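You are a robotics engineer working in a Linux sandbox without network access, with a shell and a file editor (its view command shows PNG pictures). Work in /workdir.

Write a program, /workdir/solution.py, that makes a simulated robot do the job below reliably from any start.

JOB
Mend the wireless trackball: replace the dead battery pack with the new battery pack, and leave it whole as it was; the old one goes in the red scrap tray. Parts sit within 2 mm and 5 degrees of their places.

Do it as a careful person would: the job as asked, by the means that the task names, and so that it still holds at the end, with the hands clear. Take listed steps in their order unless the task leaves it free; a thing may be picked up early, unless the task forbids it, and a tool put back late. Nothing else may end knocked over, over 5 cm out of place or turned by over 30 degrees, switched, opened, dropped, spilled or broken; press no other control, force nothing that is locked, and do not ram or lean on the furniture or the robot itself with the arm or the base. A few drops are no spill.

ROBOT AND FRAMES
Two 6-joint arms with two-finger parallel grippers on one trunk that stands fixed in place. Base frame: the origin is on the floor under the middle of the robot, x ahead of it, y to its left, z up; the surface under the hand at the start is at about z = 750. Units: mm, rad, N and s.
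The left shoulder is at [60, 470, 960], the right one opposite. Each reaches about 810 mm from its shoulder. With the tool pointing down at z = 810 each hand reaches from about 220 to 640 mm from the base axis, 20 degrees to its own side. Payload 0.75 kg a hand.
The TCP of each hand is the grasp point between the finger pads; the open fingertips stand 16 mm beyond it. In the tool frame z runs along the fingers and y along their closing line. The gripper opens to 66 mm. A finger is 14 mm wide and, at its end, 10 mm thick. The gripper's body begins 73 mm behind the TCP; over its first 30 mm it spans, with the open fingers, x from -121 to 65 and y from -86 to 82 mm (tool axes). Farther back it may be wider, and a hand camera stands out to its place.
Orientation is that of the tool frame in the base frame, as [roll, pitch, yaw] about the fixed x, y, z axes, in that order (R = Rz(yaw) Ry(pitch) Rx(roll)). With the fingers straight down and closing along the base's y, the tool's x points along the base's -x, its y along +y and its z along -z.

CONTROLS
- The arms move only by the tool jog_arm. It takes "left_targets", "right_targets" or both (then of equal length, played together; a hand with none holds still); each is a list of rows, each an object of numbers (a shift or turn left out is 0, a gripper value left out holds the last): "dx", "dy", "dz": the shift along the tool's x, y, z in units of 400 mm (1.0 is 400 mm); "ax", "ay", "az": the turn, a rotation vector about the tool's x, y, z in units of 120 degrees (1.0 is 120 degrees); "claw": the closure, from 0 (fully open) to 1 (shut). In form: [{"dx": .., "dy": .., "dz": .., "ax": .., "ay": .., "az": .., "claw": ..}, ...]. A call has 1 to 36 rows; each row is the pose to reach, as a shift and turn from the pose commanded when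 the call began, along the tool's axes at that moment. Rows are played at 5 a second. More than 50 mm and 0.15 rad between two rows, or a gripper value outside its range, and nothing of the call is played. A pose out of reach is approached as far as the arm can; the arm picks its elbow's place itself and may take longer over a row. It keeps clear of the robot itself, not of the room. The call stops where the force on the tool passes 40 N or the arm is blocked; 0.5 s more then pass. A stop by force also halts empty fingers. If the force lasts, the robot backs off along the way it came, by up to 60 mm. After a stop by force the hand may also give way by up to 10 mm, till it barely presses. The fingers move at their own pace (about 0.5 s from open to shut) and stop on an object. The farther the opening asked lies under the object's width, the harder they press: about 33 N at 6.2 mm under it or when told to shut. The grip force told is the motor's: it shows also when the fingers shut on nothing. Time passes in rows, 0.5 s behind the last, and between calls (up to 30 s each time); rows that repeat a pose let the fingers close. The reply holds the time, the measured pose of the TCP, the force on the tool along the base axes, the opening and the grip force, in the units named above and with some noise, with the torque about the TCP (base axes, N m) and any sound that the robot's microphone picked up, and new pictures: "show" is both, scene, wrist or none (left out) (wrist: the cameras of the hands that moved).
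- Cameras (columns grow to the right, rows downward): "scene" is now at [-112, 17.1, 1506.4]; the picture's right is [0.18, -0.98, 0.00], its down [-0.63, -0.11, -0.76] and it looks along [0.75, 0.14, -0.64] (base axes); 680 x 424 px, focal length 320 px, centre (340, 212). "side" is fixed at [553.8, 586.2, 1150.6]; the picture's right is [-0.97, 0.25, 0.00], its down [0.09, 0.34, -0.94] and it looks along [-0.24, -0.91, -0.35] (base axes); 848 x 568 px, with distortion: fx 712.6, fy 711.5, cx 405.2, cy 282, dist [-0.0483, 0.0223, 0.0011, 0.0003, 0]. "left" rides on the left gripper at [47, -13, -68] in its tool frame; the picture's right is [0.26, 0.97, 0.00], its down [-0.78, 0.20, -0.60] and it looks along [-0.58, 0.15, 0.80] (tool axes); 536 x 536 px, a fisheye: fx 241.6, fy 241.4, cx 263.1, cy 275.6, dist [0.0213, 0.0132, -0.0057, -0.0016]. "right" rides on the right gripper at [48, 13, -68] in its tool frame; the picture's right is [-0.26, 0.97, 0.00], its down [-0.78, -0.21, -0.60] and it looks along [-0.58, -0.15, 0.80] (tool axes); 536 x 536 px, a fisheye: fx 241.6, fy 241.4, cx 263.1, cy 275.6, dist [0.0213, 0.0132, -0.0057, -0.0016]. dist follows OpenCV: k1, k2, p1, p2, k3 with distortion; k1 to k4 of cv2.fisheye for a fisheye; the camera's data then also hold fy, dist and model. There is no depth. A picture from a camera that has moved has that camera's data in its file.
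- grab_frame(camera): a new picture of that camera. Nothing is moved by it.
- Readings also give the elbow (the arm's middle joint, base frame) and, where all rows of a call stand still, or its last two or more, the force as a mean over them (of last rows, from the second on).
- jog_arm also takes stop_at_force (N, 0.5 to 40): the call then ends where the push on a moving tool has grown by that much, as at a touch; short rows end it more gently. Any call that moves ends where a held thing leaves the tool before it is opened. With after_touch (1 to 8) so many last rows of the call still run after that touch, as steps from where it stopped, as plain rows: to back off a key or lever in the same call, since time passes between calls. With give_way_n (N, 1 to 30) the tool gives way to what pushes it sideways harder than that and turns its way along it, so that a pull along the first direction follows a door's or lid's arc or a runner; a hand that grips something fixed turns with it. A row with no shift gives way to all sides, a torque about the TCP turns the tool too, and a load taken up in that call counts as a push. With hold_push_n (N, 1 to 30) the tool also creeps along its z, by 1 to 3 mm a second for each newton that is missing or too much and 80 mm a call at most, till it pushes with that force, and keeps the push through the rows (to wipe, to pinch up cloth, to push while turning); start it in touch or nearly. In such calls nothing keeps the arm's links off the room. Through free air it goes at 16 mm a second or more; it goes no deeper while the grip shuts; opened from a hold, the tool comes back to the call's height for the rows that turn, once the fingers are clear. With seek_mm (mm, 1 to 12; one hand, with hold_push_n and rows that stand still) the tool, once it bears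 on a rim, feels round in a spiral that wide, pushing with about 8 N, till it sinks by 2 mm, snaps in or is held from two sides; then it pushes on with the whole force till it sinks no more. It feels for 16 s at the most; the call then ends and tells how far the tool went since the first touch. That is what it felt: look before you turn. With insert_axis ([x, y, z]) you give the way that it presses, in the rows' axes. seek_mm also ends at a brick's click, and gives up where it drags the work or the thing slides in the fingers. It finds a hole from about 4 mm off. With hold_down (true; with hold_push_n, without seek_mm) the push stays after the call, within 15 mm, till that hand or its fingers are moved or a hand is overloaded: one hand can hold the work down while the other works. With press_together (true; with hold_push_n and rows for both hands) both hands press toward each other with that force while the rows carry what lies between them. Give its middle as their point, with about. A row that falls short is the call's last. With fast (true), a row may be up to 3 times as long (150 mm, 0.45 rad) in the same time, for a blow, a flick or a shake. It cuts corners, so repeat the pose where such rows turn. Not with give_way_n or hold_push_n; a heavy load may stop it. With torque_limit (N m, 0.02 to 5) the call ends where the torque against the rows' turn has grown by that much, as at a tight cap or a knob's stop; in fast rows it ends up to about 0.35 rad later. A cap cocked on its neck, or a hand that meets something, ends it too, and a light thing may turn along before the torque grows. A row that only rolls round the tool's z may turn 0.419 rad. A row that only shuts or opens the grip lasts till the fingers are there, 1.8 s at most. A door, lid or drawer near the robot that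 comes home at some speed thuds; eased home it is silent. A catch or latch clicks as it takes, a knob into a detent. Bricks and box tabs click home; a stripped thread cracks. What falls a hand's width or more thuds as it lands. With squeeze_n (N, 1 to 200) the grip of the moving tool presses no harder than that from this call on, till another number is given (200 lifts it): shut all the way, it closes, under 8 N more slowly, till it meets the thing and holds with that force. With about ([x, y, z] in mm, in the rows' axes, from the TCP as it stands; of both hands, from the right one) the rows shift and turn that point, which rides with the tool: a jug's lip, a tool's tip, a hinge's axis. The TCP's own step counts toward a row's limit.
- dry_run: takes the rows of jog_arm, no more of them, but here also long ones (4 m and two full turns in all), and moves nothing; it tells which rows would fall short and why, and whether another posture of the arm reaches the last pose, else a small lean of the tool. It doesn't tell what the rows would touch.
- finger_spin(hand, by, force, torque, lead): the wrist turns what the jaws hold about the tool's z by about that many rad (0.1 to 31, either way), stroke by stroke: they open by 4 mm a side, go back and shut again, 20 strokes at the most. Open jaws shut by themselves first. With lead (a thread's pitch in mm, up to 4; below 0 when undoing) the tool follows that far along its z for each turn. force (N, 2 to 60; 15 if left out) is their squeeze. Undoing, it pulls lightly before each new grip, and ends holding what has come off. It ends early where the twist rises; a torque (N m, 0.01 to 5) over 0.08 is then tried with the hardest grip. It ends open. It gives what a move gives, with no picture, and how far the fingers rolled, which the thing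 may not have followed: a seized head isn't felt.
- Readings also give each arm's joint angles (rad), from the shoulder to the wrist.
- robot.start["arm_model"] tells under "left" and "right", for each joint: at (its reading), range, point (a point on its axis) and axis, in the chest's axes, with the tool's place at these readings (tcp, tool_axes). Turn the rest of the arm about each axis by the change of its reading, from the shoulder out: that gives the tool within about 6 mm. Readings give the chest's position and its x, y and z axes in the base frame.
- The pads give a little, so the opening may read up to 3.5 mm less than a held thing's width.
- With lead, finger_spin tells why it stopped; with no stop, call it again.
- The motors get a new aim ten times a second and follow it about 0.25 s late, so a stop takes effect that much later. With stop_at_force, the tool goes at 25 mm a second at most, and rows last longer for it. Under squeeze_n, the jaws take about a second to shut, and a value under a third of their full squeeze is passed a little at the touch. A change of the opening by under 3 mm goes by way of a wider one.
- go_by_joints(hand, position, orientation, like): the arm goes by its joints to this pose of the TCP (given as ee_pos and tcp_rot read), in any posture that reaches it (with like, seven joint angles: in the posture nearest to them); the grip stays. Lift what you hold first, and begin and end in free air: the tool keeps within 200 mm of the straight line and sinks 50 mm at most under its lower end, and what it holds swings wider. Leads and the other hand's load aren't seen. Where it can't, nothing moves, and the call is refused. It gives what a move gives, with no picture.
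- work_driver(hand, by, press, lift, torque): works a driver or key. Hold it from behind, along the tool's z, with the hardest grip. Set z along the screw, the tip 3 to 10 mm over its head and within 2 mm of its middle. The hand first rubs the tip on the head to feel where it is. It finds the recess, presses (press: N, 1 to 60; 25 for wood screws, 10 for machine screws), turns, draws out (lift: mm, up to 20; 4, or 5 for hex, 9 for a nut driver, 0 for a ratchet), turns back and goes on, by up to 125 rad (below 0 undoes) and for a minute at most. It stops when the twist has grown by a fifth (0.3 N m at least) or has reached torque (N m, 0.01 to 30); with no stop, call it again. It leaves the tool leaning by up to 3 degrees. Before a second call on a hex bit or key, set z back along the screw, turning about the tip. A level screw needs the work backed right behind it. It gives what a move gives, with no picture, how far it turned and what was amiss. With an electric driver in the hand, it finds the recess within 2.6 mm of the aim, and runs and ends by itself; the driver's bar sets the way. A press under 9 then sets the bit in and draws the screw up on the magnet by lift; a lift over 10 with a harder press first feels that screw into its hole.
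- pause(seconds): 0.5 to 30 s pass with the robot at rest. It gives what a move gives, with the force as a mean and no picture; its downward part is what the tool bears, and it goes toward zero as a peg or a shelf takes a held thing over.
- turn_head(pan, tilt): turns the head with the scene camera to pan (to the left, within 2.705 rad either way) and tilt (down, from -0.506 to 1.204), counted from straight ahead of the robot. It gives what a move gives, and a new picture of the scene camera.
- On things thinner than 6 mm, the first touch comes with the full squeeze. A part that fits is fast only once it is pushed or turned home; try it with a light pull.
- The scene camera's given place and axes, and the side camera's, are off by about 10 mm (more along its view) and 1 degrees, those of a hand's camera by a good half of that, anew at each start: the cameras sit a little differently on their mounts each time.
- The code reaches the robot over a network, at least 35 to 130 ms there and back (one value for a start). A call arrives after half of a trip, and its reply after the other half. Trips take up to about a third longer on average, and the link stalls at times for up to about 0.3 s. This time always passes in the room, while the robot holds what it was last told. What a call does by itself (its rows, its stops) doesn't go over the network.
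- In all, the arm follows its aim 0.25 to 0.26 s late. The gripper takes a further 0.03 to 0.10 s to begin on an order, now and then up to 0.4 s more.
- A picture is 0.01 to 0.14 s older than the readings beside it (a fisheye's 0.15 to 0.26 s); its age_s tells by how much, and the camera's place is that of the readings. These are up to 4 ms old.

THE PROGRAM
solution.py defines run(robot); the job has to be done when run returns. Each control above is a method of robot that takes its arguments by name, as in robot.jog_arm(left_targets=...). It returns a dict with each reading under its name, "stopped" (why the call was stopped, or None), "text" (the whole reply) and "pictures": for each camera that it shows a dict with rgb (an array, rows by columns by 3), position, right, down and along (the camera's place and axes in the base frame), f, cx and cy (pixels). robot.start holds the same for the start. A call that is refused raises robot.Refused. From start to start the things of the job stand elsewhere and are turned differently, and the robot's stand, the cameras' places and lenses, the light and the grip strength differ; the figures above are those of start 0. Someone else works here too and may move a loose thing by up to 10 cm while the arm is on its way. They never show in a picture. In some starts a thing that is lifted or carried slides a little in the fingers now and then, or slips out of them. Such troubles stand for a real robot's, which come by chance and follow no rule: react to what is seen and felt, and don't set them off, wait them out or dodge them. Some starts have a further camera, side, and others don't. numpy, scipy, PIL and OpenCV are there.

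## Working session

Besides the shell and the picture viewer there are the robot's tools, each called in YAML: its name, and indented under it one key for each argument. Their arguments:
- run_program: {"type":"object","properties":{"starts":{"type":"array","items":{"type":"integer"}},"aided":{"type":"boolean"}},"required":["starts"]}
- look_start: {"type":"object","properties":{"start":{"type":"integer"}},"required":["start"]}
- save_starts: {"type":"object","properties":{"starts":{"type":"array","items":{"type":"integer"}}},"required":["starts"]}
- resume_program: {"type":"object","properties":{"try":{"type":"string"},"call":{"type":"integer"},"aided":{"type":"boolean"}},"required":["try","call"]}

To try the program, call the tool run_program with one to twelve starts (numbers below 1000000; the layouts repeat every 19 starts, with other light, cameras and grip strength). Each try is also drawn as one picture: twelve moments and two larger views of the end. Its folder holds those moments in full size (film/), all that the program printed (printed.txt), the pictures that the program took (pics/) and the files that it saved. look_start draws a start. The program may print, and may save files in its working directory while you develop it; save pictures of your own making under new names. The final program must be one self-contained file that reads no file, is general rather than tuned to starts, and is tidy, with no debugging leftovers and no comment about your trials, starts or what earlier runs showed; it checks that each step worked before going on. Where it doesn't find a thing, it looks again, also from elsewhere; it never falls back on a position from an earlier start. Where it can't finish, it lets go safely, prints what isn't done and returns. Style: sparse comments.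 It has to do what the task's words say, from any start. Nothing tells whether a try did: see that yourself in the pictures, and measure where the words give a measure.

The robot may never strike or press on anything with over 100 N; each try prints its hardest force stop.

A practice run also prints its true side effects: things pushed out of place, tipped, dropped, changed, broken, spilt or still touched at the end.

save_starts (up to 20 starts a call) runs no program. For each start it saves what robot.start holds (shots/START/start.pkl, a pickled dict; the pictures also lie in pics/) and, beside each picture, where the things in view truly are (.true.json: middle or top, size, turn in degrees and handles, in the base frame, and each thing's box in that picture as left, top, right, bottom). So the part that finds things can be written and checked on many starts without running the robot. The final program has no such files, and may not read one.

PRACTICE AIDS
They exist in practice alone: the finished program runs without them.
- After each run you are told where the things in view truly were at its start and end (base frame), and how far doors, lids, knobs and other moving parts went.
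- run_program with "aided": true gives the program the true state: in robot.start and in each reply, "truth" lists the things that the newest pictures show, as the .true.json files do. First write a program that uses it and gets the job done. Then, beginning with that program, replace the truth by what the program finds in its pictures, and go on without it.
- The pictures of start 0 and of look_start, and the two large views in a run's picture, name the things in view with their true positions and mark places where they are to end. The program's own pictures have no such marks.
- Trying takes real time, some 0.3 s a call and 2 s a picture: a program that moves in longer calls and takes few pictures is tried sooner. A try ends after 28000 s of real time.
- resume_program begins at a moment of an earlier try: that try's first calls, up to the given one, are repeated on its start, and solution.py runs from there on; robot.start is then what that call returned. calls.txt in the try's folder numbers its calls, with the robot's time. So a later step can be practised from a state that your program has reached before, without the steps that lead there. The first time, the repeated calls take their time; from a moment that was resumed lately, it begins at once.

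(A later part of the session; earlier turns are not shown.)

```bash
cd /workdir && cat src/d_arm.py
```

```text
# ---------------------------------------------------------------- arms

JOINTS = [0, 1, 3, 4, 5, 6]
SHOULDER = np.array([0, 1, 0, 0, 0, 0])
WIDEST = 66.0
TIP = frame((2.6, 0, 16))
LEVEL = [2, 3, 4]


class Arm:
    """One arm with its camera. Poses are the joint readings plus offsets learnt from things standing on the desk."""

    def __init__(self, robot, side):
        self.robot, self.side, self.other = robot, side, None
        start, model = robot.start, robot.start["arm_model"][side]
        chest = frame(start["chest position"], np.array(start["chest axes"]).T)
        self.zero, self.limits = np.array(model["at"])[JOINTS], np.array(model["range"])[JOINTS]
        self.pivots = apply(chest, model["point"])[JOINTS]
        self.axes = unit(np.array(model["axis"])[JOINTS] @ chest[:3, :3].T)
        self.tool = chest @ frame(model["tcp"], Rotation.from_matrix(np.array(model["tool_axes"]).T).as_matrix())
        self.wrist = apply(inv(self.tool), self.pivots[4]) * UP
        self.outward = np.sign(self.pivots[0, 1])
        self.home = hand_pose((260, 400 * self.outward, 1000), 180)
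        self.bias, self.unsure = np.zeros(6), doubt(.01, .015, .02, .05, .05, .03)
        self.lag = np.array([[-1.7, -46, -12, -1.3, -4.5, -2], [1.7, -6, 2, 1.3, 2.5, 2]]) / 1000
        self.q = np.array(start[side + "_joint angles"])[JOINTS]
        self.read(start)
        self.aim, self.heard = self.q.copy(), ""
        self.held = self.in_hand = None
        self.mount = self.find_mount(Picture(start["pictures"][side]))

    def find_mount(self, pic):
        """The tool's pose in the camera's frame, from where the fingers show."""
        nominal, mesh = inv(pic.place) @ self.forward(self.q)[0], finger_mesh(WIDEST, BLACK)
        points, normals, colours = outline(pic, mesh, nominal, gap=5)
        outward = 4 * normals * np.where(colours[0] == BLACK, 1, -1)[:, None]
        shifts = np.mgrid[-18:19:2, -18:19:2, -18:19:2].reshape(3, -1).T
        pixels = pic.project(apply(nominal, points + shifts[:, None]))
        outside, inside = (np.log(pic.sample(pixels + s * outward).max(-1) + 10) for s in (1, -1))
        score = np.clip(outside - inside, -.7, .7).mean(1) - 2e-4 * (shifts ** 2).sum(1)
        start = nominal @ frame(shifts[score.argmax()])
        return fit(pic, mesh, nominal, doubt(8, 8, 8, .006, .006, .006), start=start)[0]

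    def forward(self, q):
        """The tool's pose and Jacobian."""
        R, shift, axes, pivots = np.eye(3), np.zeros(3), [], []
        for axis, pivot, angle in zip(self.axes, self.pivots, q - self.zero):
            axes.append(R @ axis)
            pivots.append(R @ pivot + shift)
            R = R @ rot(axis * angle)
            shift = pivots[-1] - R @ pivot
        T = frame(shift, R) @ self.tool
        return T, np.vstack([np.cross(axes, T[:3, 3] - pivots).T, np.transpose(axes)])

    def solve(self, goal, q):
        """The joint readings near q that put the tool at the goal, or None."""
        q = q.copy()
        for _ in range(25):
            T, jacobian = self.forward(q + self.bias)
            step = np.linalg.solve(jacobian, np.r_[goal[:3, 3] - T[:3, 3], rotvec(goal @ inv(T))])
            q += step * min(1, .3 / max(abs(step).max(), 1e-9))
            if abs(step).max() < 1e-4:
                free = (q > self.limits[:, 0] + .06).all() and (q < self.limits[:, 1] - .06).all()
                return q if free and q[2] > .25 and q[4] > .2 else None
        return None

    def roll(self, T):
        out = apply(T, self.wrist) - self.pivots[1]
        return wrap(np.arctan2(T[1, 0], T[0, 0]) - np.arctan2(-out[1], -out[0]))

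    def strain(self, T):
        """0 for an easy pose, over 1 for one that is too far out, or rolls or straightens the wrist too far."""
        out, roll = apply(T, self.wrist) - self.pivots[1], self.roll(T)
        forearm = rot(unit(np.cross(UP, out)) * np.arccos(min(norm(out) / 606, 1))) @ unit(out)
        return max((norm(out) - 480) / 105, (abs(roll) - 2.3) / .5, (.65 - np.arccos(forearm @ T[:3, 2])) / .3, 0)

    def lookout(self, spot, height):
        """A pose within reach from which the camera sees the spot between the fingers."""
        out = spot[:2] - self.pivots[1, :2]
        far = np.sqrt(560 ** 2 - (DESK_Z + height - self.wrist[2] - self.pivots[1, 2]) ** 2)
        place = self.pivots[1, :2] + unit(out) * np.clip(norm(out) - .1 * height, 300, far)
        return hand_pose((*place, DESK_Z + height), np.degrees(np.arctan2(-out[1], -out[0])))

    def eased(self, T):
        """The pose, leaning toward the shoulder as far as the reach calls for."""
        for _ in range(20):
            out = apply(T, self.wrist) - self.pivots[1]
            if norm(out) > 570:
                T = frame(T[:3, 3], rot(unit(np.cross(out, UP)) * .03) @ T[:3, :3])
        return T

    @property
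    def pose(self):
        return self.forward(self.q + self.bias)[0]

    def read(self, reply):
        """Takes in the readings; the joint angles are refined by the finer position reading."""
        q = np.array(reply[self.side + "_joint angles"])[JOINTS]
        T, jacobian = self.forward(q)
        turned = Rotation.from_euler("xyz", reply[self.side + "_tcp_rot"]).as_matrix() @ T[:3, :3].T
        error = np.r_[reply[self.side + "_ee_pos"] - T[:3, 3], rotvec(turned)]
        weighted = jacobian.T * np.repeat([6e-5, 1], 3)
        q += np.linalg.solve(weighted @ jacobian + np.eye(6), weighted @ error)
        self.unsure = self.unsure + doubt(1, 1, 1, 2, 2, 2) * (4e-5 * min(norm(q - self.q), 1) + 2e-7)
        self.q, self.opening = q, reply[self.side + "_opening"]

    def take(self, reply):
        for arm in (self, self.other):
            arm.read(reply)
            arm.heard += " " + str(reply.get("heard") or "")

    def lags(self, q):
        """How far each joint's aim is from its reading, going down and going up; the shoulder's grows with its load."""
        return self.lag - np.outer([7.5e-5, 3.5e-5], SHOULDER) * (abs(self.forward(q)[1][2, 1]) - 500)

    def sync(self):
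        """Makes the commanded pose known, by naming it outright."""
        self.aim = self.q + self.lags(self.q).mean(0)
        T = self.forward(self.aim)[0]
        self.take(self.robot.go_by_joints(
            hand=self.side, position=T[:3, 3].tolist(), like=np.insert(self.aim, 2, 0).tolist(),
            orientation=Rotation.from_matrix(T[:3, :3]).as_euler("xyz").tolist()))

    def play(self, aims, opening=None, **options):
        """Sends joint aims as rows, with more rows between them where a step would be too long."""
        steps = [self.aim]
        for aim in aims:
            last = steps[-1]
            change = untwist(inv(self.forward(last)[0]) @ self.forward(aim)[0])
            count = int(max(norm(change[:3]) / 42, norm(change[3:]) / .135)) + 1
            steps += [last + (aim - last) * (i + 1) / count for i in range(count)]
        for first in range(1, len(steps), 36):
            back, rows = inv(self.forward(self.aim)[0]), []
            for aim in steps[first:first + 36]:
                change = untwist(back @ self.forward(aim)[0]) / np.repeat([400, np.radians(120)], 3)
                rows.append(dict(zip(("dx", "dy", "dz", "ax", "ay", "az"), change.tolist())))
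                if opening is not None:
                    rows[-1]["claw"] = float(1 - min(opening / WIDEST, 1))
            reply = self.robot.jog_arm(**{self.side + "_targets": rows}, **options)
            self.aim = aim
            self.take(reply)
            if reply["stopped"]:
                self.sync()
                self.other.sync()
                raise Trouble(f"the {self.side} arm was stopped: {reply['stopped']}")

    def route(self, goal, step=25):
        """Joint readings along a straight line to the goal, rolling whichever way the wrist allows, or None."""
        ends = self.pose, goal
        leans = [rotvec(between(-UP, T[:3, 2])) for T in ends]
        yaws = [np.arctan2(*(rot(-lean) @ T[:3, 0])[1::-1]) for lean, T in zip(leans, ends)]
        short = wrap(yaws[1] - yaws[0])
        for turn in (short, short - np.copysign(2 * np.pi, short)):
            shift, tip = goal[:3, 3] - ends[0][:3, 3], leans[1] - leans[0]
            count = int(max(norm(shift) / step, np.hypot(turn, norm(tip)) / .125)) + 1
            path = [self.q]
            for share in np.arange(1, count + 1) / count:
                R = rot(leans[0] + share * tip) @ hand_pose(0, np.degrees(yaws[0] + share * turn))[:3, :3]
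                q = self.solve(frame(ends[0][:3, 3] + share * shift, R), path[-1])
                if q is None or abs(q - path[-1]).max() > .45:
                    break
                path.append(q)
            else:
                return path
        return None

    def move(self, goal, step=25, push=None, opening=None):
        """Goes straight to the goal, aiming ahead of each joint by its friction, which free moves measure anew.

        With push (N) the move is one in touch, and the shoulder adds that much downward force at its end.
        """
        path = self.route(goal, step)
        if path is None:
            raise Trouble(f"the {self.side} hand cannot reach {goal[:3, 3].round()}")
        aims, run = [], np.zeros(6)
        trail = np.clip(self.aim - self.q, *self.lags(self.q))
        for before, after in zip(path, path[1:]):
            change, lags = after - before, self.lags(after)
            run = np.where(change * run > 0, run + change, change)
            trail = np.where(abs(run) > 6e-4, np.where(run > 0, lags[1], lags[0]), trail)
            aims.append(after + trail)
        if push:
            extra = push * abs(self.forward(after)[1][2, 1]) / 2.8e5 + lags[1, 1] - trail[1]
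            aims += [aims[-1] + SHOULDER * extra * share for share in (.25, .5, .75, 1)]
        self.play(aims + aims[-1:] * 2, opening)
        if push is None:
            for way, moved in enumerate((run < -.006, run > .006)):
                self.lag[way] += .7 * moved * np.clip(self.aim - self.q - lags[way], -.008, .008)

    def relax(self, rows=2, opening=None, **options):
        """Puts the joints' aims where the arm neither presses nor creeps."""
        self.play([self.q + self.lags(self.q).mean(0)] * rows, opening, **options)

    def grip(self, opening, squeeze=25):
        self.relax(5, opening, squeeze_n=squeeze)

    def look(self):
        pic = Picture(self.robot.grab_frame(camera=self.side)["pictures"][self.side])
        pic.place = self.pose @ inv(self.mount)
        pic.fingers = [(finger_mesh(self.opening, HIDDEN), self.mount)]
        return pic

    def measure(self, pic, mesh, pose, slack, others=(), least=.45):
        """Fits a thing that rests on the desk; its height and level correct the joint offsets."""
        T, jacobian = self.forward(self.q + self.bias)
        lever = np.cross(jacobian[3:].T, pose[:3, 3] - T[:3, 3]).T
        effect = -np.vstack([jacobian[:3] + lever, jacobian[3:]])[LEVEL]
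        spread = doubt(slack, slack, .3, .008, .008, slack / 40)
        spread[2:5, 2:5] += effect @ self.unsure @ effect.T
        axes = np.kron(np.eye(2), pose[:3, :3])
        prior = inv(pic.place) @ pose
        seen, posterior, share = fit(pic, mesh, prior, axes.T @ spread @ axes, [*pic.fingers, *others])
        if share < least:
            return None
        gain = self.unsure @ effect.T @ inv(spread[2:5, 2:5])
        self.bias = self.bias + gain @ (axes @ untwist(inv(prior) @ seen))[LEVEL]
        self.unsure = self.unsure - gain @ (spread - axes @ posterior @ axes.T)[2:5, 2:5] @ gain.T
        pic.place = self.pose @ inv(self.mount)
        found = pic.place @ seen
        return frame((*found[:2, 3], pose[2, 3]), rot(UP * heading(found @ inv(pose))) @ pose[:3, :3])
```

```bash
cd /workdir && sed -n 1,420p src/e_job.py
```

```text
# ---------------------------------------------------------------- things and free room

CELLS = np.moveaxis(np.mgrid[120:800:5, -500:500:5, DESK_Z:DESK_Z + 1][..., 0], 0, -1)
GRIPPER = np.array([(x, y, -90) for x in (-20, 20) for y in (-80, -40, 40, 80)]
                   + [(60, 0, -88), (-90, 0, -125), (-125, 0, -125), (0, 0, -170), (0, 0, -210)])


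class Thing:
    def __init__(self, name, grids, width=0.0, tip=(0, 0, 0), seat=None):
        self.name, self.grids, self.mesh = name, grids, Mesh(*grids)
        self.width, self.tip, self.seat = width, np.array(tip), seat
        self.rest = frame(-UP * self.mesh.points[:, 2].min())
        self.pose = None

    def grasp(self, azimuth, lean):
        """The hand's pose in the thing's frame, closing across its width."""
        return hand_pose(self.tip + UP * 3 * abs(np.sin(np.radians(lean))), azimuth, lean) @ inv(TIP)

    def grasps(self, forward=30):
        return [self.grasp(azimuth, lean * sign) for azimuth, sign in ((90, 1), (270, -1))
                for lean in range(-30, forward + 1, 5)]

    def lowest(self, pose):
        return apply(pose, self.mesh.points)[:, 2].min() - DESK_Z


def is_red(tints):
    return (tints[..., 1] > .4) & (tints[..., 2] < -.17)


def arrow_is_ahead(pic, pose):
    """Whether a pack's arrow lies where the pose has it, and not at the other end."""
    patch = disc(2, 1) + [0, 8.4, 7]
    ahead, behind = (np.median(pic.sample(pic.pixels(apply(pose, patch * [1, s, 1])))) for s in (1, -1))
    return ahead < behind


class Chart:
    """Where the desk is bare, and where something tall may stand."""

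    def __init__(self, pictures, body):
        votes = views = low = 0
        for pic in pictures:
            tints = pic.sample(pic.pixels(CELLS), against_desk(pic, body[:3, 3]))
            seen = (tints[..., 3] > .5) & (norm(CELLS - pic.place[:3, 3], axis=2) < 560)
            desk = (abs(tints[..., :3] + [.18, 0, 0]) < [.53, .11, .04]).all(2) & seen
            patches = ndimage.label(ndimage.binary_opening(desk, np.ones((3, 3))))[0]
            votes = votes + ((patches > 0) & (np.bincount(patches.ravel())[patches] > 400))
            views, low = views + seen, low + (is_red(tints) & seen)
        beside = self.beside(body)
        bare = (votes > views * np.where(beside < 50, 0, .4)) | (beside < 8)
        patches = ndimage.label(ndimage.binary_opening(bare, np.ones((4, 4))))[0]
        bare = patches == patches.flat[beside.argmin()]
        tall = ndimage.binary_opening(np.maximum.accumulate(bare) & ~bare & (low == 0), np.ones((9, 9)))
        self.to_things, self.to_tall = (5 * ndimage.distance_transform_edt(free) for free in (bare, ~tall))

    @staticmethod
    def beside(body):
        """Each cell's distance from the trackball."""
        local = abs(apply(inv(body), CELLS))
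        return np.hypot(np.maximum(local[..., 0] - 10, 0), np.maximum(local[..., 1] - 42, 0)) - 19

    @staticmethod
    def at(grid, points):
        return ndimage.map_coordinates(grid, ((points - CELLS[0, 0])[:, :2] / 5).T, order=1)

    def room(self, thing, pose, body=None):
        """The least gap round the thing and the fingers beside it."""
        fingers = thing.tip + np.outer([-1, 1], [thing.width / 2 + 10, 0, 0])
        points = apply(pose, np.vstack([thing.mesh.points[::7], fingers]))
        gap = self.at(self.to_things, points).min()
        return gap if body is None else min(gap, self.at(body, points).min())

    def track(self, thing, goal):
        """The least gap and the corner poses of the freest way to slide the thing to the goal."""
        here, ways = thing.pose, []
        shift, turn = goal[:2, 3] - here[:2, 3], heading(goal @ inv(here))

        def stage(shifted, turned):
            return planar(*here[:2, 3] + shifted * shift, heading(here) + turned * turn)

        for corner in np.array([(.5, .5), (1, 0), (0, 1), (.6, .1), (.4, .9)]):
            shares = np.vstack([np.linspace(0, corner, 8)[1:], np.linspace(corner, 1, 8)])
            ways.append((min(self.room(thing, stage(*share)) for share in shares), [stage(*corner), goal]))
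        return max(ways, key=lambda way: min(way[0], 25))

    def crowding(self, hand):
        points = apply(hand, GRIPPER)
        return np.clip(1 - self.at(self.to_tall, points[points[:, 2] < DESK_Z + 250]) / 50, 0, 1).sum() / 2


# ---------------------------------------------------------------- the job

HOLD = hand_pose((0, 10, 35.5), 90, 55) @ frame((-7.6, 0, -16))
HIGH, LOW, OVER_BALL, OVER_TRAY = 250, 130, 54, 28
TRAY_FLOOR = 4


class Job:
    def __init__(self, robot):
        self.robot = robot
        self.arms = [Arm(robot, side) for side in ("right", "left")]
        self.arms[0].other, self.arms[1].other = self.arms[::-1]
        self.body = Thing("trackball", body_grids(), 56, (0, 6, 4.5))
        self.cover = Thing("cover", cover_grids(), 56.4, (0, 9, -6), COVER_SEAT)
        self.dead = Thing("dead pack", pack_grids(SLATE), 23.2, (0, 0, -.5), PACK_SEAT)
        self.new = Thing("new pack", pack_grids(GREEN), 23.2, (0, 0, -2.5), PACK_SEAT)
        self.tray = Thing("scrap tray", tray_grids())
        self.fitted, self.worker, self.chart, self.station, self.origin = [], None, None, None, None
        self.press = 14
        self.dress(self.dead, self.cover)

    def dress(self, *parts):
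        """Notes which parts sit on the trackball; only the uppermost one shows."""
        self.fitted = list(parts)
        self.body.mesh = Mesh(*self.body.grids, *(placed(parts[-1].grids, parts[-1].seat) if parts else ()))

    def holder_of(self, thing):
        return next((arm for arm in self.arms if arm.held is thing), None)

    def rise(self, arm, height):
        missing = DESK_Z + height - arm.pose[2, 3]
        if missing > 5:
            arm.move(arm.eased(raised(arm.pose, missing)), step=15)

    def retire(self, arm):
        if norm(arm.pose[:3, 3] - arm.home[:3, 3]) > 60:
            self.rise(arm, LOW)
            arm.move(arm.home, step=35, opening=None if arm.held else WIDEST)

    # ------------------------------------------------------------ finding

    def scan(self, thing):
        """Likely places within reach, from the head's camera."""
        pic = Picture(self.robot.turn_head(pan=0, tilt=1.0)["pictures"]["scene"])
        return [pose for score, pose in search(pic, thing.mesh, thing.rest, np.array([380.0, 0]), 330, 4)
                if score > .35 and min(norm(pose[:2, 3] - arm.pivots[1, :2]) for arm in self.arms) < 700]

    def sight(self, arm, thing, centre=None, radius=130):
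        """Measures the thing in a new picture: where it is expected, or else wherever it is near the centre."""
        pic = arm.look()
        if arm.held:
            pic.fingers.append((Mesh(*[(grid, HIDDEN) for grid, _ in arm.held.grids]), arm.mount @ arm.in_hand))
        found = arm.measure(pic, thing.mesh, thing.pose, 5) if centre is None else None
        if found is None:
            centre = thing.pose[:3, 3] if centre is None else centre
            for score, pose in search(pic, thing.mesh, thing.rest, centre, radius):
                if found is None and score > .3:
                    found = arm.measure(pic, thing.mesh, pose, 8, least=.6)
        if found is None:
            return None
        if thing in (self.new, self.dead) and not arrow_is_ahead(pic, found):
            found = found @ planar(0, 0, np.pi, 0)
        thing.pose = found
        return pic

    def follow(self, arm, thing):
        """Measures the thing again on the way to it."""
        expected, pic = thing.pose, self.sight(arm, thing, radius=45)
        if pic is None or abs(heading(thing.pose @ inv(expected))) > .5:
            raise Trouble(f"the {thing.name} is not where it was")
        return pic

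    def spots(self, thing):
        if thing.pose is not None:
            yield thing.pose[:2, 3], 140
        for pose in self.scan(thing):
            yield pose[:2, 3], 80
        for y in (0, -200, 200):
            for x in (330, 480):
                yield np.array([x, y]), 220

    def locate(self, thing, arm=None):
        """Looks for the thing from above, place after place; gives the arm that saw it."""
        for spot, radius in self.spots(thing):
            looker = arm or min(self.arms, key=lambda a: norm(spot - a.pivots[1, :2]))
            self.retire(looker.other)
            self.rise(looker, LOW)
            looker.move(looker.lookout(spot, HIGH), step=35, opening=None if looker.held else WIDEST)
            if self.sight(looker, thing, spot, radius):
                return looker
        raise Trouble(f"the {thing.name} is not to be seen")

    def study(self, arm=None):
        """Finds the trackball and takes a closer look, which also levels the arm."""
        arm = self.locate(self.body, arm)
        arm.move(arm.lookout(self.body.pose[:3, 3], LOW))
        return arm, self.follow(arm, self.body)

    def survey(self, arm=None):
        arm, pic = self.study(arm)
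        pictures = [pic]
        for shift in ((-20, 130), (90, 0), (-20, -130)):
            arm.move(arm.lookout(self.body.pose[:2, 3] + shift, HIGH), step=35)
            pictures.append(arm.look())
        self.chart = Chart(pictures, self.body.pose)
        return arm

    def on_body(self, pic, part):
        """How far the part is from its seat (mm and rad, in its own axes), or None where it does not show there."""
        bare = Mesh(*self.body.grids), inv(pic.place) @ self.body.pose
        seat = bare[1] @ part.seat
        seen, _, share = fit(pic, part.mesh, seat, doubt(3, 3, 3, .05, .05, .08), [*pic.fingers, bare])
        return untwist(inv(seat) @ seen) if share > .45 else None

    # ------------------------------------------------------------ handling

    def choose(self, thing, goal, grasps, arms):
        """The easiest arm and grasp that serve both where the thing is and at the goal, or None."""
        options = []
        for arm in arms:
            for grasp in grasps:
                hands = thing.pose @ grasp, goal @ grasp
                strains = np.array([arm.strain(hand) for hand in hands])
                long_way = abs(arm.roll(hands[1]) - arm.roll(hands[0]) - heading(goal @ inv(thing.pose))) > np.pi
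                if strains.max() < 1 and not (long_way and thing is self.body):
                    cost = (strains ** 2).sum() + 8 * (1 + hands[0][2, 2]) + sum(map(self.chart.crowding, hands))
                    options.append((cost, arm, grasp))
        return min(options, key=lambda option: option[0])[1:] if options else None

    def close_in(self, arm, thing, grasp, opening):
        """Brings the open fingers down round the grasp, measuring on the way."""
        arm.move(arm.eased(raised(thing.pose @ grasp, 100)), step=30)
        self.follow(arm, thing)
        for height, step in ((45, 15), (14, 8)):
            arm.move(raised(thing.pose @ grasp, height), step, opening=opening)
            self.follow(arm, thing)
        miss = apply(inv(thing.pose @ grasp), raised(arm.pose, -14)[:3, 3])
        if norm(miss[:2]) > 3:
            arm.move(raised(thing.pose @ grasp, 14), 4)
            self.follow(arm, thing)
        arm.move(thing.pose @ grasp, 4, push=0)

    def seize(self, arm, thing):
        arm.grip(0, 12 if thing is self.body else 25)
        if abs(arm.opening - thing.width) > 3:
            raise Trouble(f"the fingers did not shut on the {thing.name}")
        arm.held, arm.in_hand = thing, inv(arm.pose) @ thing.pose
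        arm.in_hand[1, 3] = 0

    def feel(self, arm, pic=None, behind=None):
        """Checks that the thing is still held, and measures how it lies in the fingers."""
        thing = arm.held
        thing.pose = arm.pose @ arm.in_hand
        if abs(arm.opening - thing.width) > 5:
            arm.held = None
            raise Trouble(f"the {thing.name} slipped out of the fingers")
        pic = pic or arm.look()
        others = pic.fingers[:1] + ([(behind.mesh, inv(pic.place) @ behind.pose)] if behind else [])
        axes = np.kron(np.eye(2), arm.in_hand[:3, :3])
        spread = axes.T @ doubt(3, 1, 3, .02, .08, .02) @ axes
        seen, _, share = fit(pic, thing.mesh, arm.mount @ arm.in_hand, spread, others)
        for slid in ((0, 0, 7), (6, 0, 4), (-6, 0, 4), (0, 0, -5)) * int(share < .6):
            again = fit(pic, thing.mesh, arm.mount @ frame(slid) @ arm.in_hand, spread * 2, others)
            seen, _, share = again if again[2] > share + .05 else (seen, None, share)
        if share > .4:
            arm.in_hand = inv(arm.mount) @ seen
        thing.pose = arm.pose @ arm.in_hand

    def carry(self, arm, hand, height, step=20):
        """Takes the held thing to the hand's pose, but with its bottom at that height over the desk."""
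        hand = arm.eased(hand)
        arm.move(raised(hand, height - arm.held.lowest(hand @ arm.in_hand)), step, push=0 if height < 6 else None)

    def let_go(self, arm):
        thing, arm.held = arm.held, None
        arm.relax()
        arm.grip(thing.width + 10)
        self.rise(arm, 75)

    def take_hold(self, thing, goal, grasps, arm):
        """Grips a thing that the arm has just seen, in a way that suits the goal."""
        choice = self.choose(thing, goal, grasps, self.arms)
        if choice is None:
            raise Trouble(f"no hand can take the {thing.name} to its place")
        if choice[0] is not arm:
            self.locate(thing, choice[0])
        arm, grasp = choice
        self.close_in(arm, thing, grasp, thing.width + 14)
        self.seize(arm, thing)
        return arm

    def pick(self, thing, goal, grasps, arm):
        arm = self.take_hold(thing, goal, grasps, arm)
        self.carry(arm, arm.pose, OVER_BALL, 10)
        self.feel(arm)
        return arm

    def put(self, arm, goal):
        """Sets the held thing down on the desk."""
        thing = arm.held
        self.carry(arm, goal @ inv(arm.in_hand), OVER_BALL)
        self.feel(arm)
        self.carry(arm, goal @ inv(arm.in_hand), 8, 10)
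        self.carry(arm, goal @ inv(arm.in_hand), -.5, 3)
        self.let_go(arm)
        thing.pose = goal
        self.follow(arm, thing)

    def slide(self, goal, arm):
        """Slides the trackball over the desk, which keeps bearing it."""
        body, start = self.body, self.body.pose
        corners = self.chart.track(body, goal)[1]
        arm = self.take_hold(body, goal, body.grasps(), arm)
        change = body.pose @ inv(start)
        if norm(body.pose[:3, 3] - start[:3, 3]) > 50:
            arm.held = None
            raise Trouble("the trackball has been moved")
        try:
            for corner in corners:
                arm.move(change @ corner @ inv(arm.in_hand), 10, push=0)
        finally:
            body.pose = planar(*(arm.pose @ arm.in_hand)[:2, 3], heading(arm.pose @ arm.in_hand))
            self.let_go(arm)
        self.follow(arm, body)

    def free_place(self, arm, thing, grasp, turns=(0,)):
        """A bare spot near the trackball, out of the holding hand's way."""
        body, options = self.body.pose, []
        beside = Chart.beside(body)
        for shift in disc(240, 15):
            for turn in turns:
                place = planar(*body[:2, 3] + shift[:2], heading(body) + turn) @ thing.rest
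                room, strain = self.chart.room(thing, place, beside), arm.strain(place @ grasp)
                x, y, _ = apply(inv(body), place[:3, 3])
                if room > 5 and strain < 1:
                    ahead = y > 0 and abs(x) < 80
                    cost = 30 / min(room, 35) + strain ** 2 + norm(shift) / 300 + self.chart.crowding(place @ grasp)
                    options.append((cost + 2 * ahead, place))
        if not options:
            raise Trouble(f"there is no room for the {thing.name}")
        return min(options, key=lambda option: option[0])[1]

    # ------------------------------------------------------------ steps

    def begin(self):
        for arm in self.arms:
            arm.sync()
        for arm in self.arms:
            self.retire(arm)
        self.locate(self.tray)

    def can_slide(self, goal):
        return self.chart.track(self.body, goal)[0] > 6 and self.choose(self.body, goal, self.body.grasps(), self.arms)

    def plan_station(self):
        """Who works, and where the trackball must lie so that the other hand can hold its front."""
        here, grasp, options = self.body.pose, COVER_SEAT @ self.cover.grasp(90, -10), []
        for worker in self.arms:
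            far = 3 * (norm(self.tray.pose[:2, 3] - worker.pivots[1, :2]) > 650)
            yaws = np.pi * (worker.outward > 0) + np.radians([0, -15, 15])
            for place in [here] + [planar(*here[:2, 3] + shift[:2], yaw) for shift in disc(220, 20) for yaw in yaws]:
                strains = np.array([worker.strain(place @ grasp), worker.other.strain(place @ HOLD)])
                room = self.chart.room(self.body, place) if strains.max() < 1 else 0
                if room > 8 and abs(wrap(heading(place) - yaws[0])) < .45:
                    cost = (strains ** 2).sum() + 15 / min(room, 30) + far
                    cost += self.chart.crowding(place @ grasp) + self.chart.crowding(place @ HOLD)
                    cost += 0 if place is here else 1.5 + norm(place[:2, 3] - here[:2, 3]) / 300
                    options.append((cost + abs(wrap(heading(place) - yaws[0])), worker, place))
        for _, worker, place in sorted(options, key=lambda option: option[0]):
            if place is here or self.can_slide(place):
                return worker, place
        raise Trouble("there is no room to work on the trackball")

    def set_up(self):
        for _ in range(4):
            arm = self.survey(self.worker)
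            self.origin = self.body.pose if self.origin is None else self.origin
            self.worker, place = self.plan_station()
            if place is not self.body.pose:
                self.slide(place, arm)
            elif arm is self.worker:
                self.station = place
                return
        raise Trouble("the trackball does not come to lie where it can be held")

    def pull(self, part):
        """Pulls the part straight up while the other hand's fingertips hold the body down beside the ball."""
        if self.station is None:
            self.set_up()
        worker, holder, body = self.worker, self.worker.other, self.body
        self.study(holder)
        held_at = body.pose
        self.locate(body, worker)
        change = untwist(inv(self.station) @ body.pose)
        if norm(change[:3]) > 30 or norm(change[3:]) > .2 or norm(held_at[:3, 3] - body.pose[:3, 3]) > 70:
            self.station = None
            raise Trouble("the trackball has been moved")
        self.close_in(worker, body, part.seat @ part.grasp(90, -10), part.width + 9.5)
        part.pose, worked_at = body.pose @ part.seat, body.pose
        self.seize(worker, part)
        body.pose, gripped, worker.heard = held_at, worker.pose, ""
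        try:
            for shift, step in (((0, 60, 55), 35), ((0, 12, 22), 12)):
                holder.move(body.pose @ frame(shift) @ HOLD, step, opening=36)
                self.follow(holder, body)
            holder.move(body.pose @ raised(HOLD, 7), 6)
            holder.move(body.pose @ HOLD, 3, push=self.press)
            worker.move(raised(gripped, 24), 3, push=0)
        finally:
            held_at, body.pose = body.pose, worked_at
            holder.move(held_at @ frame((0, 30, 60)) @ HOLD, 15)
            self.retire(holder)
        if "pop" not in worker.heard:
            self.press += 5
            worker.move(gripped, 4, push=0)
            worker.held = None
            raise Trouble(f"the {part.name} did not come off")
        self.dress(*self.fitted[:-1])
        self.carry(worker, worker.pose, OVER_BALL, 10)
        self.feel(worker, self.follow(worker, body), body)

    def take_off_cover(self):
        if self.cover in self.fitted:
            self.pull(self.cover)
        arm = self.holder_of(self.cover)
        if arm:
            self.put(arm, self.free_place(arm, self.cover, inv(arm.in_hand)))

    def in_tray(self, pic):
```

```bash
cd /workdir && sed -n 421,900p src/e_job.py; cat src/z_debug.py; cat ev.sh lg.sh build.sh x1.py
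```

```text
        """Whether something as large as a pack hides the tray's red."""
        floor = np.moveaxis(np.mgrid[-36:37, -36:37, 10:11][..., 0], 0, -1)
        tints = pic.sample(pic.pixels(apply(self.tray.pose, floor)), against_desk(pic, self.tray.pose[:3, 3]))
        return ndimage.binary_erosion(~is_red(tints) & (tints[..., 3] > .5), np.ones((12, 12))).any()

    def scrap_dead_pack(self):
        if self.dead in self.fitted:
            self.pull(self.dead)
        arm = self.holder_of(self.dead)
        if arm is None:
            arm = self.locate(self.tray)
            if self.in_tray(arm.look()):
                return
            arm = self.pick(self.dead, self.tray.pose, self.dead.grasps(), self.locate(self.dead))

        def over_tray():
            return planar(*self.tray.pose[:2, 3], yaw) @ inv(arm.in_hand)

        now = heading(arm.pose @ arm.in_hand)
        yaw = now + min(np.arange(-3, 3, .25), key=lambda turn: abs(turn) / 6 + arm.strain(
            arm.eased(planar(*self.tray.pose[:2, 3], now + turn) @ inv(arm.in_hand))))
        self.carry(arm, over_tray(), OVER_BALL + 20)
        self.feel(arm)
        if not self.sight(arm, self.tray):
            self.locate(self.tray, arm)
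        self.carry(arm, over_tray(), OVER_TRAY, 12)
        self.follow(arm, self.tray)
        self.feel(arm)
        self.carry(arm, over_tray(), TRAY_FLOOR, 5)
        self.let_go(arm)
        arm.move(arm.lookout(self.tray.pose[:3, 3], LOW), opening=WIDEST)
        if not self.in_tray(self.follow(arm, self.tray)):
            raise Trouble("the dead pack is not in the tray")

    def install(self, part):
        """Lines the part up over its seat and presses it home."""
        body = self.body
        arm = self.holder_of(part) or self.pick(part, body.pose @ part.seat, part.grasps(10), self.locate(part))

        def hand(height, back=0.0):
            return body.pose @ frame((0, -back, height)) @ part.seat @ inv(arm.in_hand)

        self.carry(arm, hand(0), OVER_BALL + 10)
        self.feel(arm)
        if not self.sight(arm, body):
            self.locate(body, arm)
        back = 5 * (part is self.cover)
        arm.move(hand(40, back), 10)
        self.feel(arm, self.follow(arm, body), body)
        for _ in range(3):
            for height, step in ((18, 6), (7, 4)):
                arm.move(hand(height, back if height > 10 else back / 3), step)
                self.feel(arm, self.follow(arm, body), body)
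            for _ in range(2):
                if norm((arm.pose[:3, 3] - hand(7, back / 8)[:3, 3])[:2]) > 1:
                    arm.move(hand(7, back / 8), 1)
                    self.feel(arm, self.follow(arm, body), body)
            arm.heard = ""
            arm.move(hand(0), 2, push=12)
            if "snap" in arm.heard:
                break
            arm.relax()
            self.feel(arm, self.follow(arm, body), body)
            if norm(untwist(inv(body.pose @ part.seat) @ part.pose)[:3]) < 3:
                break
        else:
            raise Trouble(f"the {part.name} does not go into its seat")
        self.let_go(arm)
        self.dress(*self.fitted, part)
        if "snap" not in arm.heard:
            self.press_home(arm, part)
        miss = self.on_body(self.follow(arm, body), part)
        if miss is None or norm(miss[:3]) > 3 or norm(miss[3:]) > .1:
            raise Trouble(f"the {part.name} does not sit right")

    def press_home(self, arm, part):
        """Presses on the part's top with the shut fingertips."""
        top = part.mesh.points[abs(part.mesh.points[:, 1] - part.tip[1]) < 16, 2].max()
        azimuth = 90 if (self.body.pose[:3, 1] @ arm.pose[:3, 0]) > 0 else 270
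        lean = np.degrees(np.arcsin((inv(self.body.pose) @ arm.pose)[1, 2])) * (-1 if azimuth == 90 else 1)
        hand = part.seat @ hand_pose((0, part.tip[1], top), azimuth, lean) @ inv(TIP)
        for height in (25, 8):
            arm.move(self.body.pose @ raised(hand, height), 8, opening=4)
            self.follow(arm, self.body)
        arm.move(self.body.pose @ hand, 3, push=18)
        arm.move(self.body.pose @ raised(hand, 40), 10, opening=WIDEST)
        if "snap" not in arm.heard:
            raise Trouble(f"the {part.name} did not click in")

    def fit_new_pack(self):
        if self.new not in self.fitted:
            self.install(self.new)

    def close_cover(self):
        if self.cover not in self.fitted:
            self.install(self.cover)

    def put_back(self):
        for _ in range(3):
            arm = self.survey(self.worker)
            change = untwist(inv(self.origin) @ self.body.pose)
            if norm(change[:3]) < 25 and norm(change[3:]) < .15:
                return
            places = [frame(shift) @ self.origin for shift in sorted(disc(100, 10), key=norm)]
            self.origin = next((place for place in places if self.can_slide(place)), self.body.pose)
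            if self.origin is not self.body.pose:
                self.slide(self.origin, arm)
        raise Trouble("the trackball does not come to lie in its place")

    def recover(self):
        """Gets empty hands open and out of the way."""
        for arm in self.arms:
            if arm.held and abs(arm.opening - arm.held.width) > 5:
                arm.held.pose, arm.held = arm.pose @ arm.in_hand, None
            if arm.held is None and arm.pose[2, 3] < DESK_Z + 75:
                arm.grip(max(arm.opening + 8, 32))
                self.rise(arm, LOW)

    def leave(self):
        for arm in self.arms:
            self.retire(arm)


def run(robot):
    job = Job(robot)
    steps = [(job.begin, "finding the scrap tray"), (job.take_off_cover, "taking off the cover"),
             (job.scrap_dead_pack, "scrapping the dead pack"), (job.fit_new_pack, "fitting the new pack"),
             (job.close_cover, "closing the cover"), (job.put_back, "putting the trackball back")]
    failures = 0
    while steps and failures < 2:
        try:
            if failures:
                job.recover()
            steps[0][0]()
            steps, failures = steps[1:], 0
        except (Trouble, robot.Refused) as trouble:
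            print(f"While {steps[0][1]}: {trouble}")
            failures += 1
    job.leave()
    print("Not done: " + ", ".join(name for _, name in steps) if steps else "Done.")


# ---------------------------------------------------------------- debug
import pickle as _pk, time as _tm
from PIL import Image as _Im
np.set_printoptions(precision=2,suppress=True,linewidth=200)
_log=open('log.txt','w');_st=dict(t=0,n=0,fit=None,calls=0,truth={})
def say(*a): print('%6.1f'%_st['t'],*a,file=_log,flush=True)
def deg(T): return np.degrees(rotvec(T))
def show(T): return '%s %s'%(T[:3,3].round(1),np.degrees(Rotation.from_matrix(T[:3,:3]).as_euler('xyz')).round(1))
def tw(x): return None if x is None else '%s %s'%(x[:3].round(1),np.degrees(x[3:]).round(1))
def _wrap(cls,name,after=None,before=None):
    f=getattr(cls,name)
    def g(*a,**k):
        if before: before(*a,**k)
        r=f(*a,**k)
        if after: after(r,*a,**k)
        return r
    setattr(cls,name,g)
def _take(r,s,reply):
    _st['t']=reply['clock'];_st['reply']=reply
    ex=[(k,reply[k]) for k in reply if not k.startswith(('left','right','chest','head ','stopped')) and k not in ('clock','text','pictures','truth','arm_model')]
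    if ex or reply.get('stopped'): say('   !!',ex,reply.get('stopped'),s.pose[:3,3].round(1),s.opening)
_wrap(Arm,'take',_take)
def _move(r,s,goal,*a,**k):
    F=np.array(_st['reply'].get(s.side+'_mean force',[0,0,0]))
    say('move',s.side[0],s.pose[:3,3].round(1),'err',(s.pose[:3,3]-goal[:3,3]).round(1),deg(s.pose@inv(goal)).round(1),'Fz',F[2].round(),'op',s.opening,'push %s'%k['push'] if k.get('push') is not None else '')
_wrap(Arm,'move',_move)
_wrap(Arm,'grip',lambda r,s,*a,**k:say('grip',s.side[0],a,s.opening,s.pose[:3,3].round(1)))
_wrap(Arm,'measure',lambda r,s,*a,**k:say('   measure',s.side[0],None if r is None else '%s %.1f'%(r[:2,3].round(1),np.degrees(heading(r))),'q %.2f'%_st['fit'][2],'#%d'%_st['n'],'bias',(s.bias*1000).round().astype(int)))
_wrap(Job,'feel',lambda r,s,arm,*a,**k:say('   feel',show(inv(arm.in_hand)@TIP),'q %.2f'%_st['fit'][2],'#%d'%_st['n']))
_wrap(Job,'on_body',lambda r,s,*a,**k:say('   on_body',tw(r),'q %.2f'%_st['fit'][2],'#%d'%_st['n']))
_wrap(Job,'plan_station',lambda r,s:say('station',r[0].side,show(r[1]),r[1] is s.body.pose))
_wrap(Job,'free_place',lambda r,s,*a,**k:say('free place',show(r)))
_wrap(Job,'in_tray',lambda r,s,*a,**k:say('in tray',r))
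for _n in 'begin set_up pull take_off_cover scrap_dead_pack install put_back recover leave locate pick put survey slide press_home'.split():
    _wrap(Job,_n,before=lambda s,*a,_n=_n,**k:say('==',_n,*[getattr(x,'name',None) or getattr(x,'side','') for x in a]))
def _chart(r,s,pics,body):
    im=np.dstack([255*(s.to_tall==0),np.clip(s.to_things*4,0,255),255*(Chart.beside(body)<0)]).astype(np.uint8)
    _Im.fromarray(im[::-1,::-1]).save('chart%03d.png'%_st['t'])
_wrap(Chart,'__init__',_chart)
_wrap(Trouble,'__init__',before=lambda s,*a:say('** TROUBLE',*a))
_search=search
def search(pic,mesh,rest,centre,radius,*a,**k):
    t=_tm.time();r=_search(pic,mesh,rest,centre,radius,*a,**k);say('   search',np.array(centre[:2]).round(),radius,['%.2f (%.0f,%.0f) %.0f'%(s,*T[:2,3],np.degrees(heading(T))) for s,T in r[:2]],'%.1fs'%(_tm.time()-t));return r
_fit=fit
def draw(pic,mesh,T,others,S=320):
    P,n,c=outline(pic,mesh,T,others);u=pic.project(apply(T,P));U=pic.project(apply(T,mesh.points))
    m=(U.min(0)+U.max(0))/2;h=min((U.max(0)-U.min(0)).max()/2+25,300);k=S/2/h
    M=np.array([[k,0,-k*(m[0]-h)],[0,k,-k*(m[1]-h)]]);im=cv2.warpAffine(pic.rgb.astype(np.uint8),M,(S,S),flags=cv2.INTER_CUBIC)
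    if len(u)>1:
        for a,e,g in zip(u,*match(pic,u,n,c,3)): cv2.circle(im,tuple(int(round(v*16)) for v in M@[*a,1]),12,(0,255,0) if g>.15 and abs(e)<1.2 else (255,0,255),-1,cv2.LINE_AA,4)
    return im
def fit(pic,mesh,prior,spread,others=(),*a,**k):
    r=_fit(pic,mesh,prior,spread,others,*a,**k);_st['n']+=1;_st['fit']=r
    im=draw(pic,mesh,r[0],others);cv2.putText(im,'%d t%.0f q%.2f'%(_st['n'],_st['t'],r[2]),(3,310),0,.5,(255,255,0),1)
    _Im.fromarray(im).save('fit%03d.jpg'%_st['n'],quality=88);return r
_cal=[]
def _foll(r,s,arm,thing):
    if thing is s.body and s.station is None and not _st.get('slid'): _cal.append((arm.side,arm.q.copy(),arm.bias.copy(),thing.pose.copy()));_pk.dump(_cal,open('cal.pkl','wb'))
_wrap(Job,'follow',_foll)
_wrap(Job,'seize',before=lambda *a:_st.update(slid=1))
_feel=Job.feel
def _f(s,arm,*a,**k):
    h=arm.in_hand;_feel(s,arm,*a,**k);d=untwist(inv(h)@arm.in_hand)
    if norm(d[:3])>3.5 or norm(d[3:])>.1: say('   !! shifted in hand',arm.held.name,tw(d))
Job.feel=_f
#!/bin/bash
# events of all starts of a run
for d in /workdir/runs/$1*; do echo "--- $(basename $d): $(grep '\*\*\|!!\|press_home\|on_body' $d/log.txt | sed "s/  */ /g; s/\[ /[/g; s/\[('heard', '\([a-z, ]*\)')\] None.*/\1/; s/!! //; s/ q .*//; s/; the commanded pose is now the measured one//" | cut -c1-${W:-120} | tr '\n' ';')"; done
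#!/bin/bash
# lg.sh run [from] [to] : log between times
awk -v a=${2:-0} -v b=${3:-99999} '$1>=a && $1<=b' /workdir/runs/$1*/log.txt | sed 's/  */ /g; s/\[ /[/g' | cut -c1-${W:-130}
#!/bin/sh
# build.sh x.py : parts + debug + experiment ; build.sh : parts + debug ; build.sh final : parts only
cd /workdir
if [ "$1" = final ]; then cat src/[a-y]_*.py > solution.py; else cat src/[a-z]_*.py $1 > solution.py; fi
python3 -m py_compile solution.py
def revive(robot,start):
    class R: pass
    f=R();f.start=_pk.load(open('/workdir/shots/%d/start.pkl'%start,'rb'));job=Job(f);job.robot=robot
    for a in job.arms: a.robot=robot
    job.arms[0].take(robot.pause(seconds=.5))
    for a in job.arms: a.sync()
    return job
```

```bash
cd /workdir && ./ev.sh 026; W=120 ./lg.sh 026_start0 245 300
```

```text
--- 026_start0:  106.3 pop; 171.1 pop; 244.9 == press_home right new pack; 251.0 snap; 253.2 on_body [-0.1 0.2 0.3] [0.7 -0.2 -0. ]; 281.3 ** TROUBLE the trackball is not where it was; 289.9 ** TROUBLE the trackball is not where it was;
--- 026_start1:  114.4 ** TROUBLE there is no room to work on the trackball; 264.7 pop; 330.9 pop; 417.0 == press_home right new pack; 423.6 snap; 425.8 on_body [-0.1 0.1 0.3] [0.3 1.5 -0.2]; 462.0 snap; 466.4 on_body [0. 0.2 0.3] [-0.4 0.1 -0. ];
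--- 026_start10:  105.1 pop; 175.9 pop; 262.3 == press_home right new pack; 268.2 snap; 270.3 on_body [-0.3 -0.1 -0. ] [-0.6 3.1 -0.3]; 336.7 snap; 341.3 on_body [0.1 0.3 -0.1] [-1.4 0.6 0.2];
--- 026_start11:  117.0 pop; 183.3 pop; 238.8 ** TROUBLE the fingers did not shut on the new pack; 280.7 == press_home left new pack; 287.0 snap; 289.2 on_body [-0. 0. -0.4] [-0.1 -0.1 0.2]; 340.7 ** TROUBLE the trackball is not where it was; 374.0 ** TROUBLE the trackball is not where it was;
--- 026_start18:  113.6 pop; 184.3 pop; 270.3 ** TROUBLE the new pack does not go into its seat; 298.3 ** TROUBLE the new pack does not go into its seat;
--- 026_start5:  105.5 pop; 159.3 pop; 182.9 ** TROUBLE the dead pack did not come off; 240.7 ** TROUBLE the dead pack did not come off;
 246.3 move r [512.4 -127.7 812.3] err [1.4 2. -1.4] [0.2 -0.2 0. ] Fz 0.0 op 4.7 
 246.3 measure r [503.1 -105.5] 16.9 q 0.82 #58 bias [0 3 4 -63 -28 -24]
 248.0 move r [509.9 -130.2 798.4] err [-0.6 -0.4 1.7] [0.1 -0. 0.2] Fz 3.0 op 4.7 
 248.0 measure r [501.9 -105.7] 16.7 q 0.82 #59 bias [0 3 5 -59 -27 -24]
 251.0 !! [('heard', 'snap')] None [508.4 -130.4 788. ] 4.5
 251.0 move r [508.4 -130.4 788. ] err [-0.8 -0.4 -0.8] [-0.5 0. 0.1] Fz 18.0 op 4.5 push 18
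 253.2 move r [509.2 -129.4 829.7] err [-0. 0.6 0.9] [0.3 -0.1 -0.1] Fz -4.0 op 65.8 
 253.2 measure r None q 0.14 #60 bias [0 3 5 -59 -27 -24]
 253.2 search [502. -106.] 45 ['0.70 (529,-94) 21', '0.44 (517,-98) -5'] 0.4s
 253.2 measure r [528.1 -96.7] 18.9 q 0.90 #61 bias [0 3 4 -62 -24 -24]
 253.2 on_body [-0.1 0.2 0.3] [0.7 -0.2 -0. ] q 0.89 #62
 253.2 == install cover
 253.2 == locate cover
 256.0 move r [510.2 -129.8 881.6] err [1.1 0.5 1.6] [0.2 -0.2 -0.1] Fz -1.0 op 65.8 
 259.7 move r [461.9 -347.2 1001.8] err [0.3 -0. 1.8] [0.1 -0.4 0.2] Fz 1.0 op 65.8 
 259.7 search [485. -340.] 140 ['0.84 (485,-336) 18', '0.44 (570,-263) 111'] 0.4s
 259.7 measure r [486.5 -334.8] 17.4 q 0.93 #63 bias [0 4 -1 -62 -22 -25]
 259.7 == pick cover right
 263.8 move r [481.9 -327.2 870.1] err [-2. -0.8 -2.6] [-0.1 0.9 0.1] Fz 3.0 op 65.8 
 263.8 measure r [485.3 -332.9] 17.6 q 0.96 #64 bias [0 2 -1 -64 -23 -25]
 265.9 move r [482.7 -325. 818.5] err [0. -0.5 0.8] [-0.1 0.3 0.1] Fz 3.0 op 65.8 
 265.9 measure r [485.1 -333.1] 18.0 q 0.97 #65 bias [0 3 -2 -70 -22 -24]
 267.9 move r [480.9 -324.2 787.5] err [-1.5 0.6 0.8] [0. 0.2 -0.1] Fz 3.0 op 65.8 
 267.9 measure r [485.7 -331.7] 18.3 q 0.97 #66 bias [0 3 -2 -69 -25 -27]
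 269.9 move r [483.6 -323.1 773.6] err [0.7 0.3 0.9] [0. -0.1 -0.2] Fz 3.0 op 65.8 push 0
 271.5 grip r (0, 25) 56.1 [484.3 -323. 773.4]
 273.7 move r [484.1 -323.9 825.9] err [-0.2 -0.9 -1.4] [-0.2 0.2 -0.3] Fz -5.0 op 56.1 
 273.7 feel [-0.3 9. -5.1] [-179.5 10.5 -89.6] q 0.98 #67
 277.1 move r [533.9 -116.8 838.5] err [0. -1.6 -0.4] [-0.1 -0.2 0.1] Fz 0.0 op 56.1 
 277.1 feel [-0.3 9.2 -5.1] [-179.7 9.7 -89.7] q 0.82 #68
 277.1 measure r [528.7 -97.4] 22.1 q 0.73 #69 bias [0 3 -2 -69 -25 -27]
 279.0 move r [537.3 -119.6 822.2] err [-0.1 0.1 -1.1] [-0.2 0.2 0.1] Fz 0.0 op 56.1 
 279.0 measure r [529.9 -96.8] 22.2 q 0.51 #70 bias [0 3 -2 -69 -25 -27]
 279.0 feel [-0.2 9.2 -5.2] [-180. 9.5 -89.9] q 0.79 #71
 281.3 move r [538.1 -119.2 799.9] err [-0.7 -0.3 -1.3] [0.1 -0. 0.3] Fz 2.0 op 56.1 
 281.3 measure r None q 0.09 #72 bias [0 3 -2 -69 -25 -27]
 281.3 search [530. -97.] 45 ['0.03 (515,-97) -15', '0.03 (515,-97) -15'] 0.4s
 281.3 ** TROUBLE the trackball is not where it was
 281.3 == recover
 281.3 == install cover
 283.6 move r [534.9 -112.9 839. ] err [-1.9 1.4 -1.5] [-0.1 0.3 0.5] Fz -2.0 op 56.1 
 283.6 feel [-0.2 9.2 -5.1] [-180. 10.1 -89.8] q 0.84 #73
 283.6 measure r [531.8 -97.1] 18.2 q 0.61 #74 bias [0 2 -3 -69 -26 -28]
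 285.5 move r [537.6 -119. 822.1] err [-1.5 1.1 -1.2] [0.1 -0.2 0.1] Fz -0.0 op 56.1 
 285.5 measure r [531.8 -96.1] 19.4 q 0.57 #75 bias [0 2 -3 -69 -26 -28]
 285.5 feel [-0.2 9.2 -5.1] [180. 9.6 -89.8] q 0.79 #76
 287.8 move r [540.5 -116.9 799.9] err [1. 1.8 -1.4] [0.1 -0.3 -0. ] Fz 1.0 op 56.1 
 287.8 measure r [530. -95.2] 19.8 q 0.45 #77 bias [0 3 -3 -69 -25 -27]
 287.8 feel [-0.3 9.2 -5.1] [-179.5 9.8 -89.6] q 0.89 #78
 289.9 move r [536.3 -116. 791.1] err [-0.3 -1.2 0.8] [-0.1 0.3 -0.1] Fz -3.0 op 56.1 
 289.9 measure r None q 0.33 #79 bias [0 3 -3 -69 -25 -27]
 289.9 search [530. -95.] 45 ['0.08 (492,-72) -87', '-0.06 (511,-91) -15'] 0.5s
 289.9 ** TROUBLE the trackball is not where it was
 289.9 == leave
 292.9 move r [535.7 -114.3 881.2] err [-0.6 1.6 1.2] [0.1 -0.1 -0.2] Fz -1.0 op 56.1 
 297.4 move r [257.3 -400.5 1000.8] err [-2.7 -0.5 0.8] [0. 0.2 -0.2] Fz 1.0 op 56.1 
```

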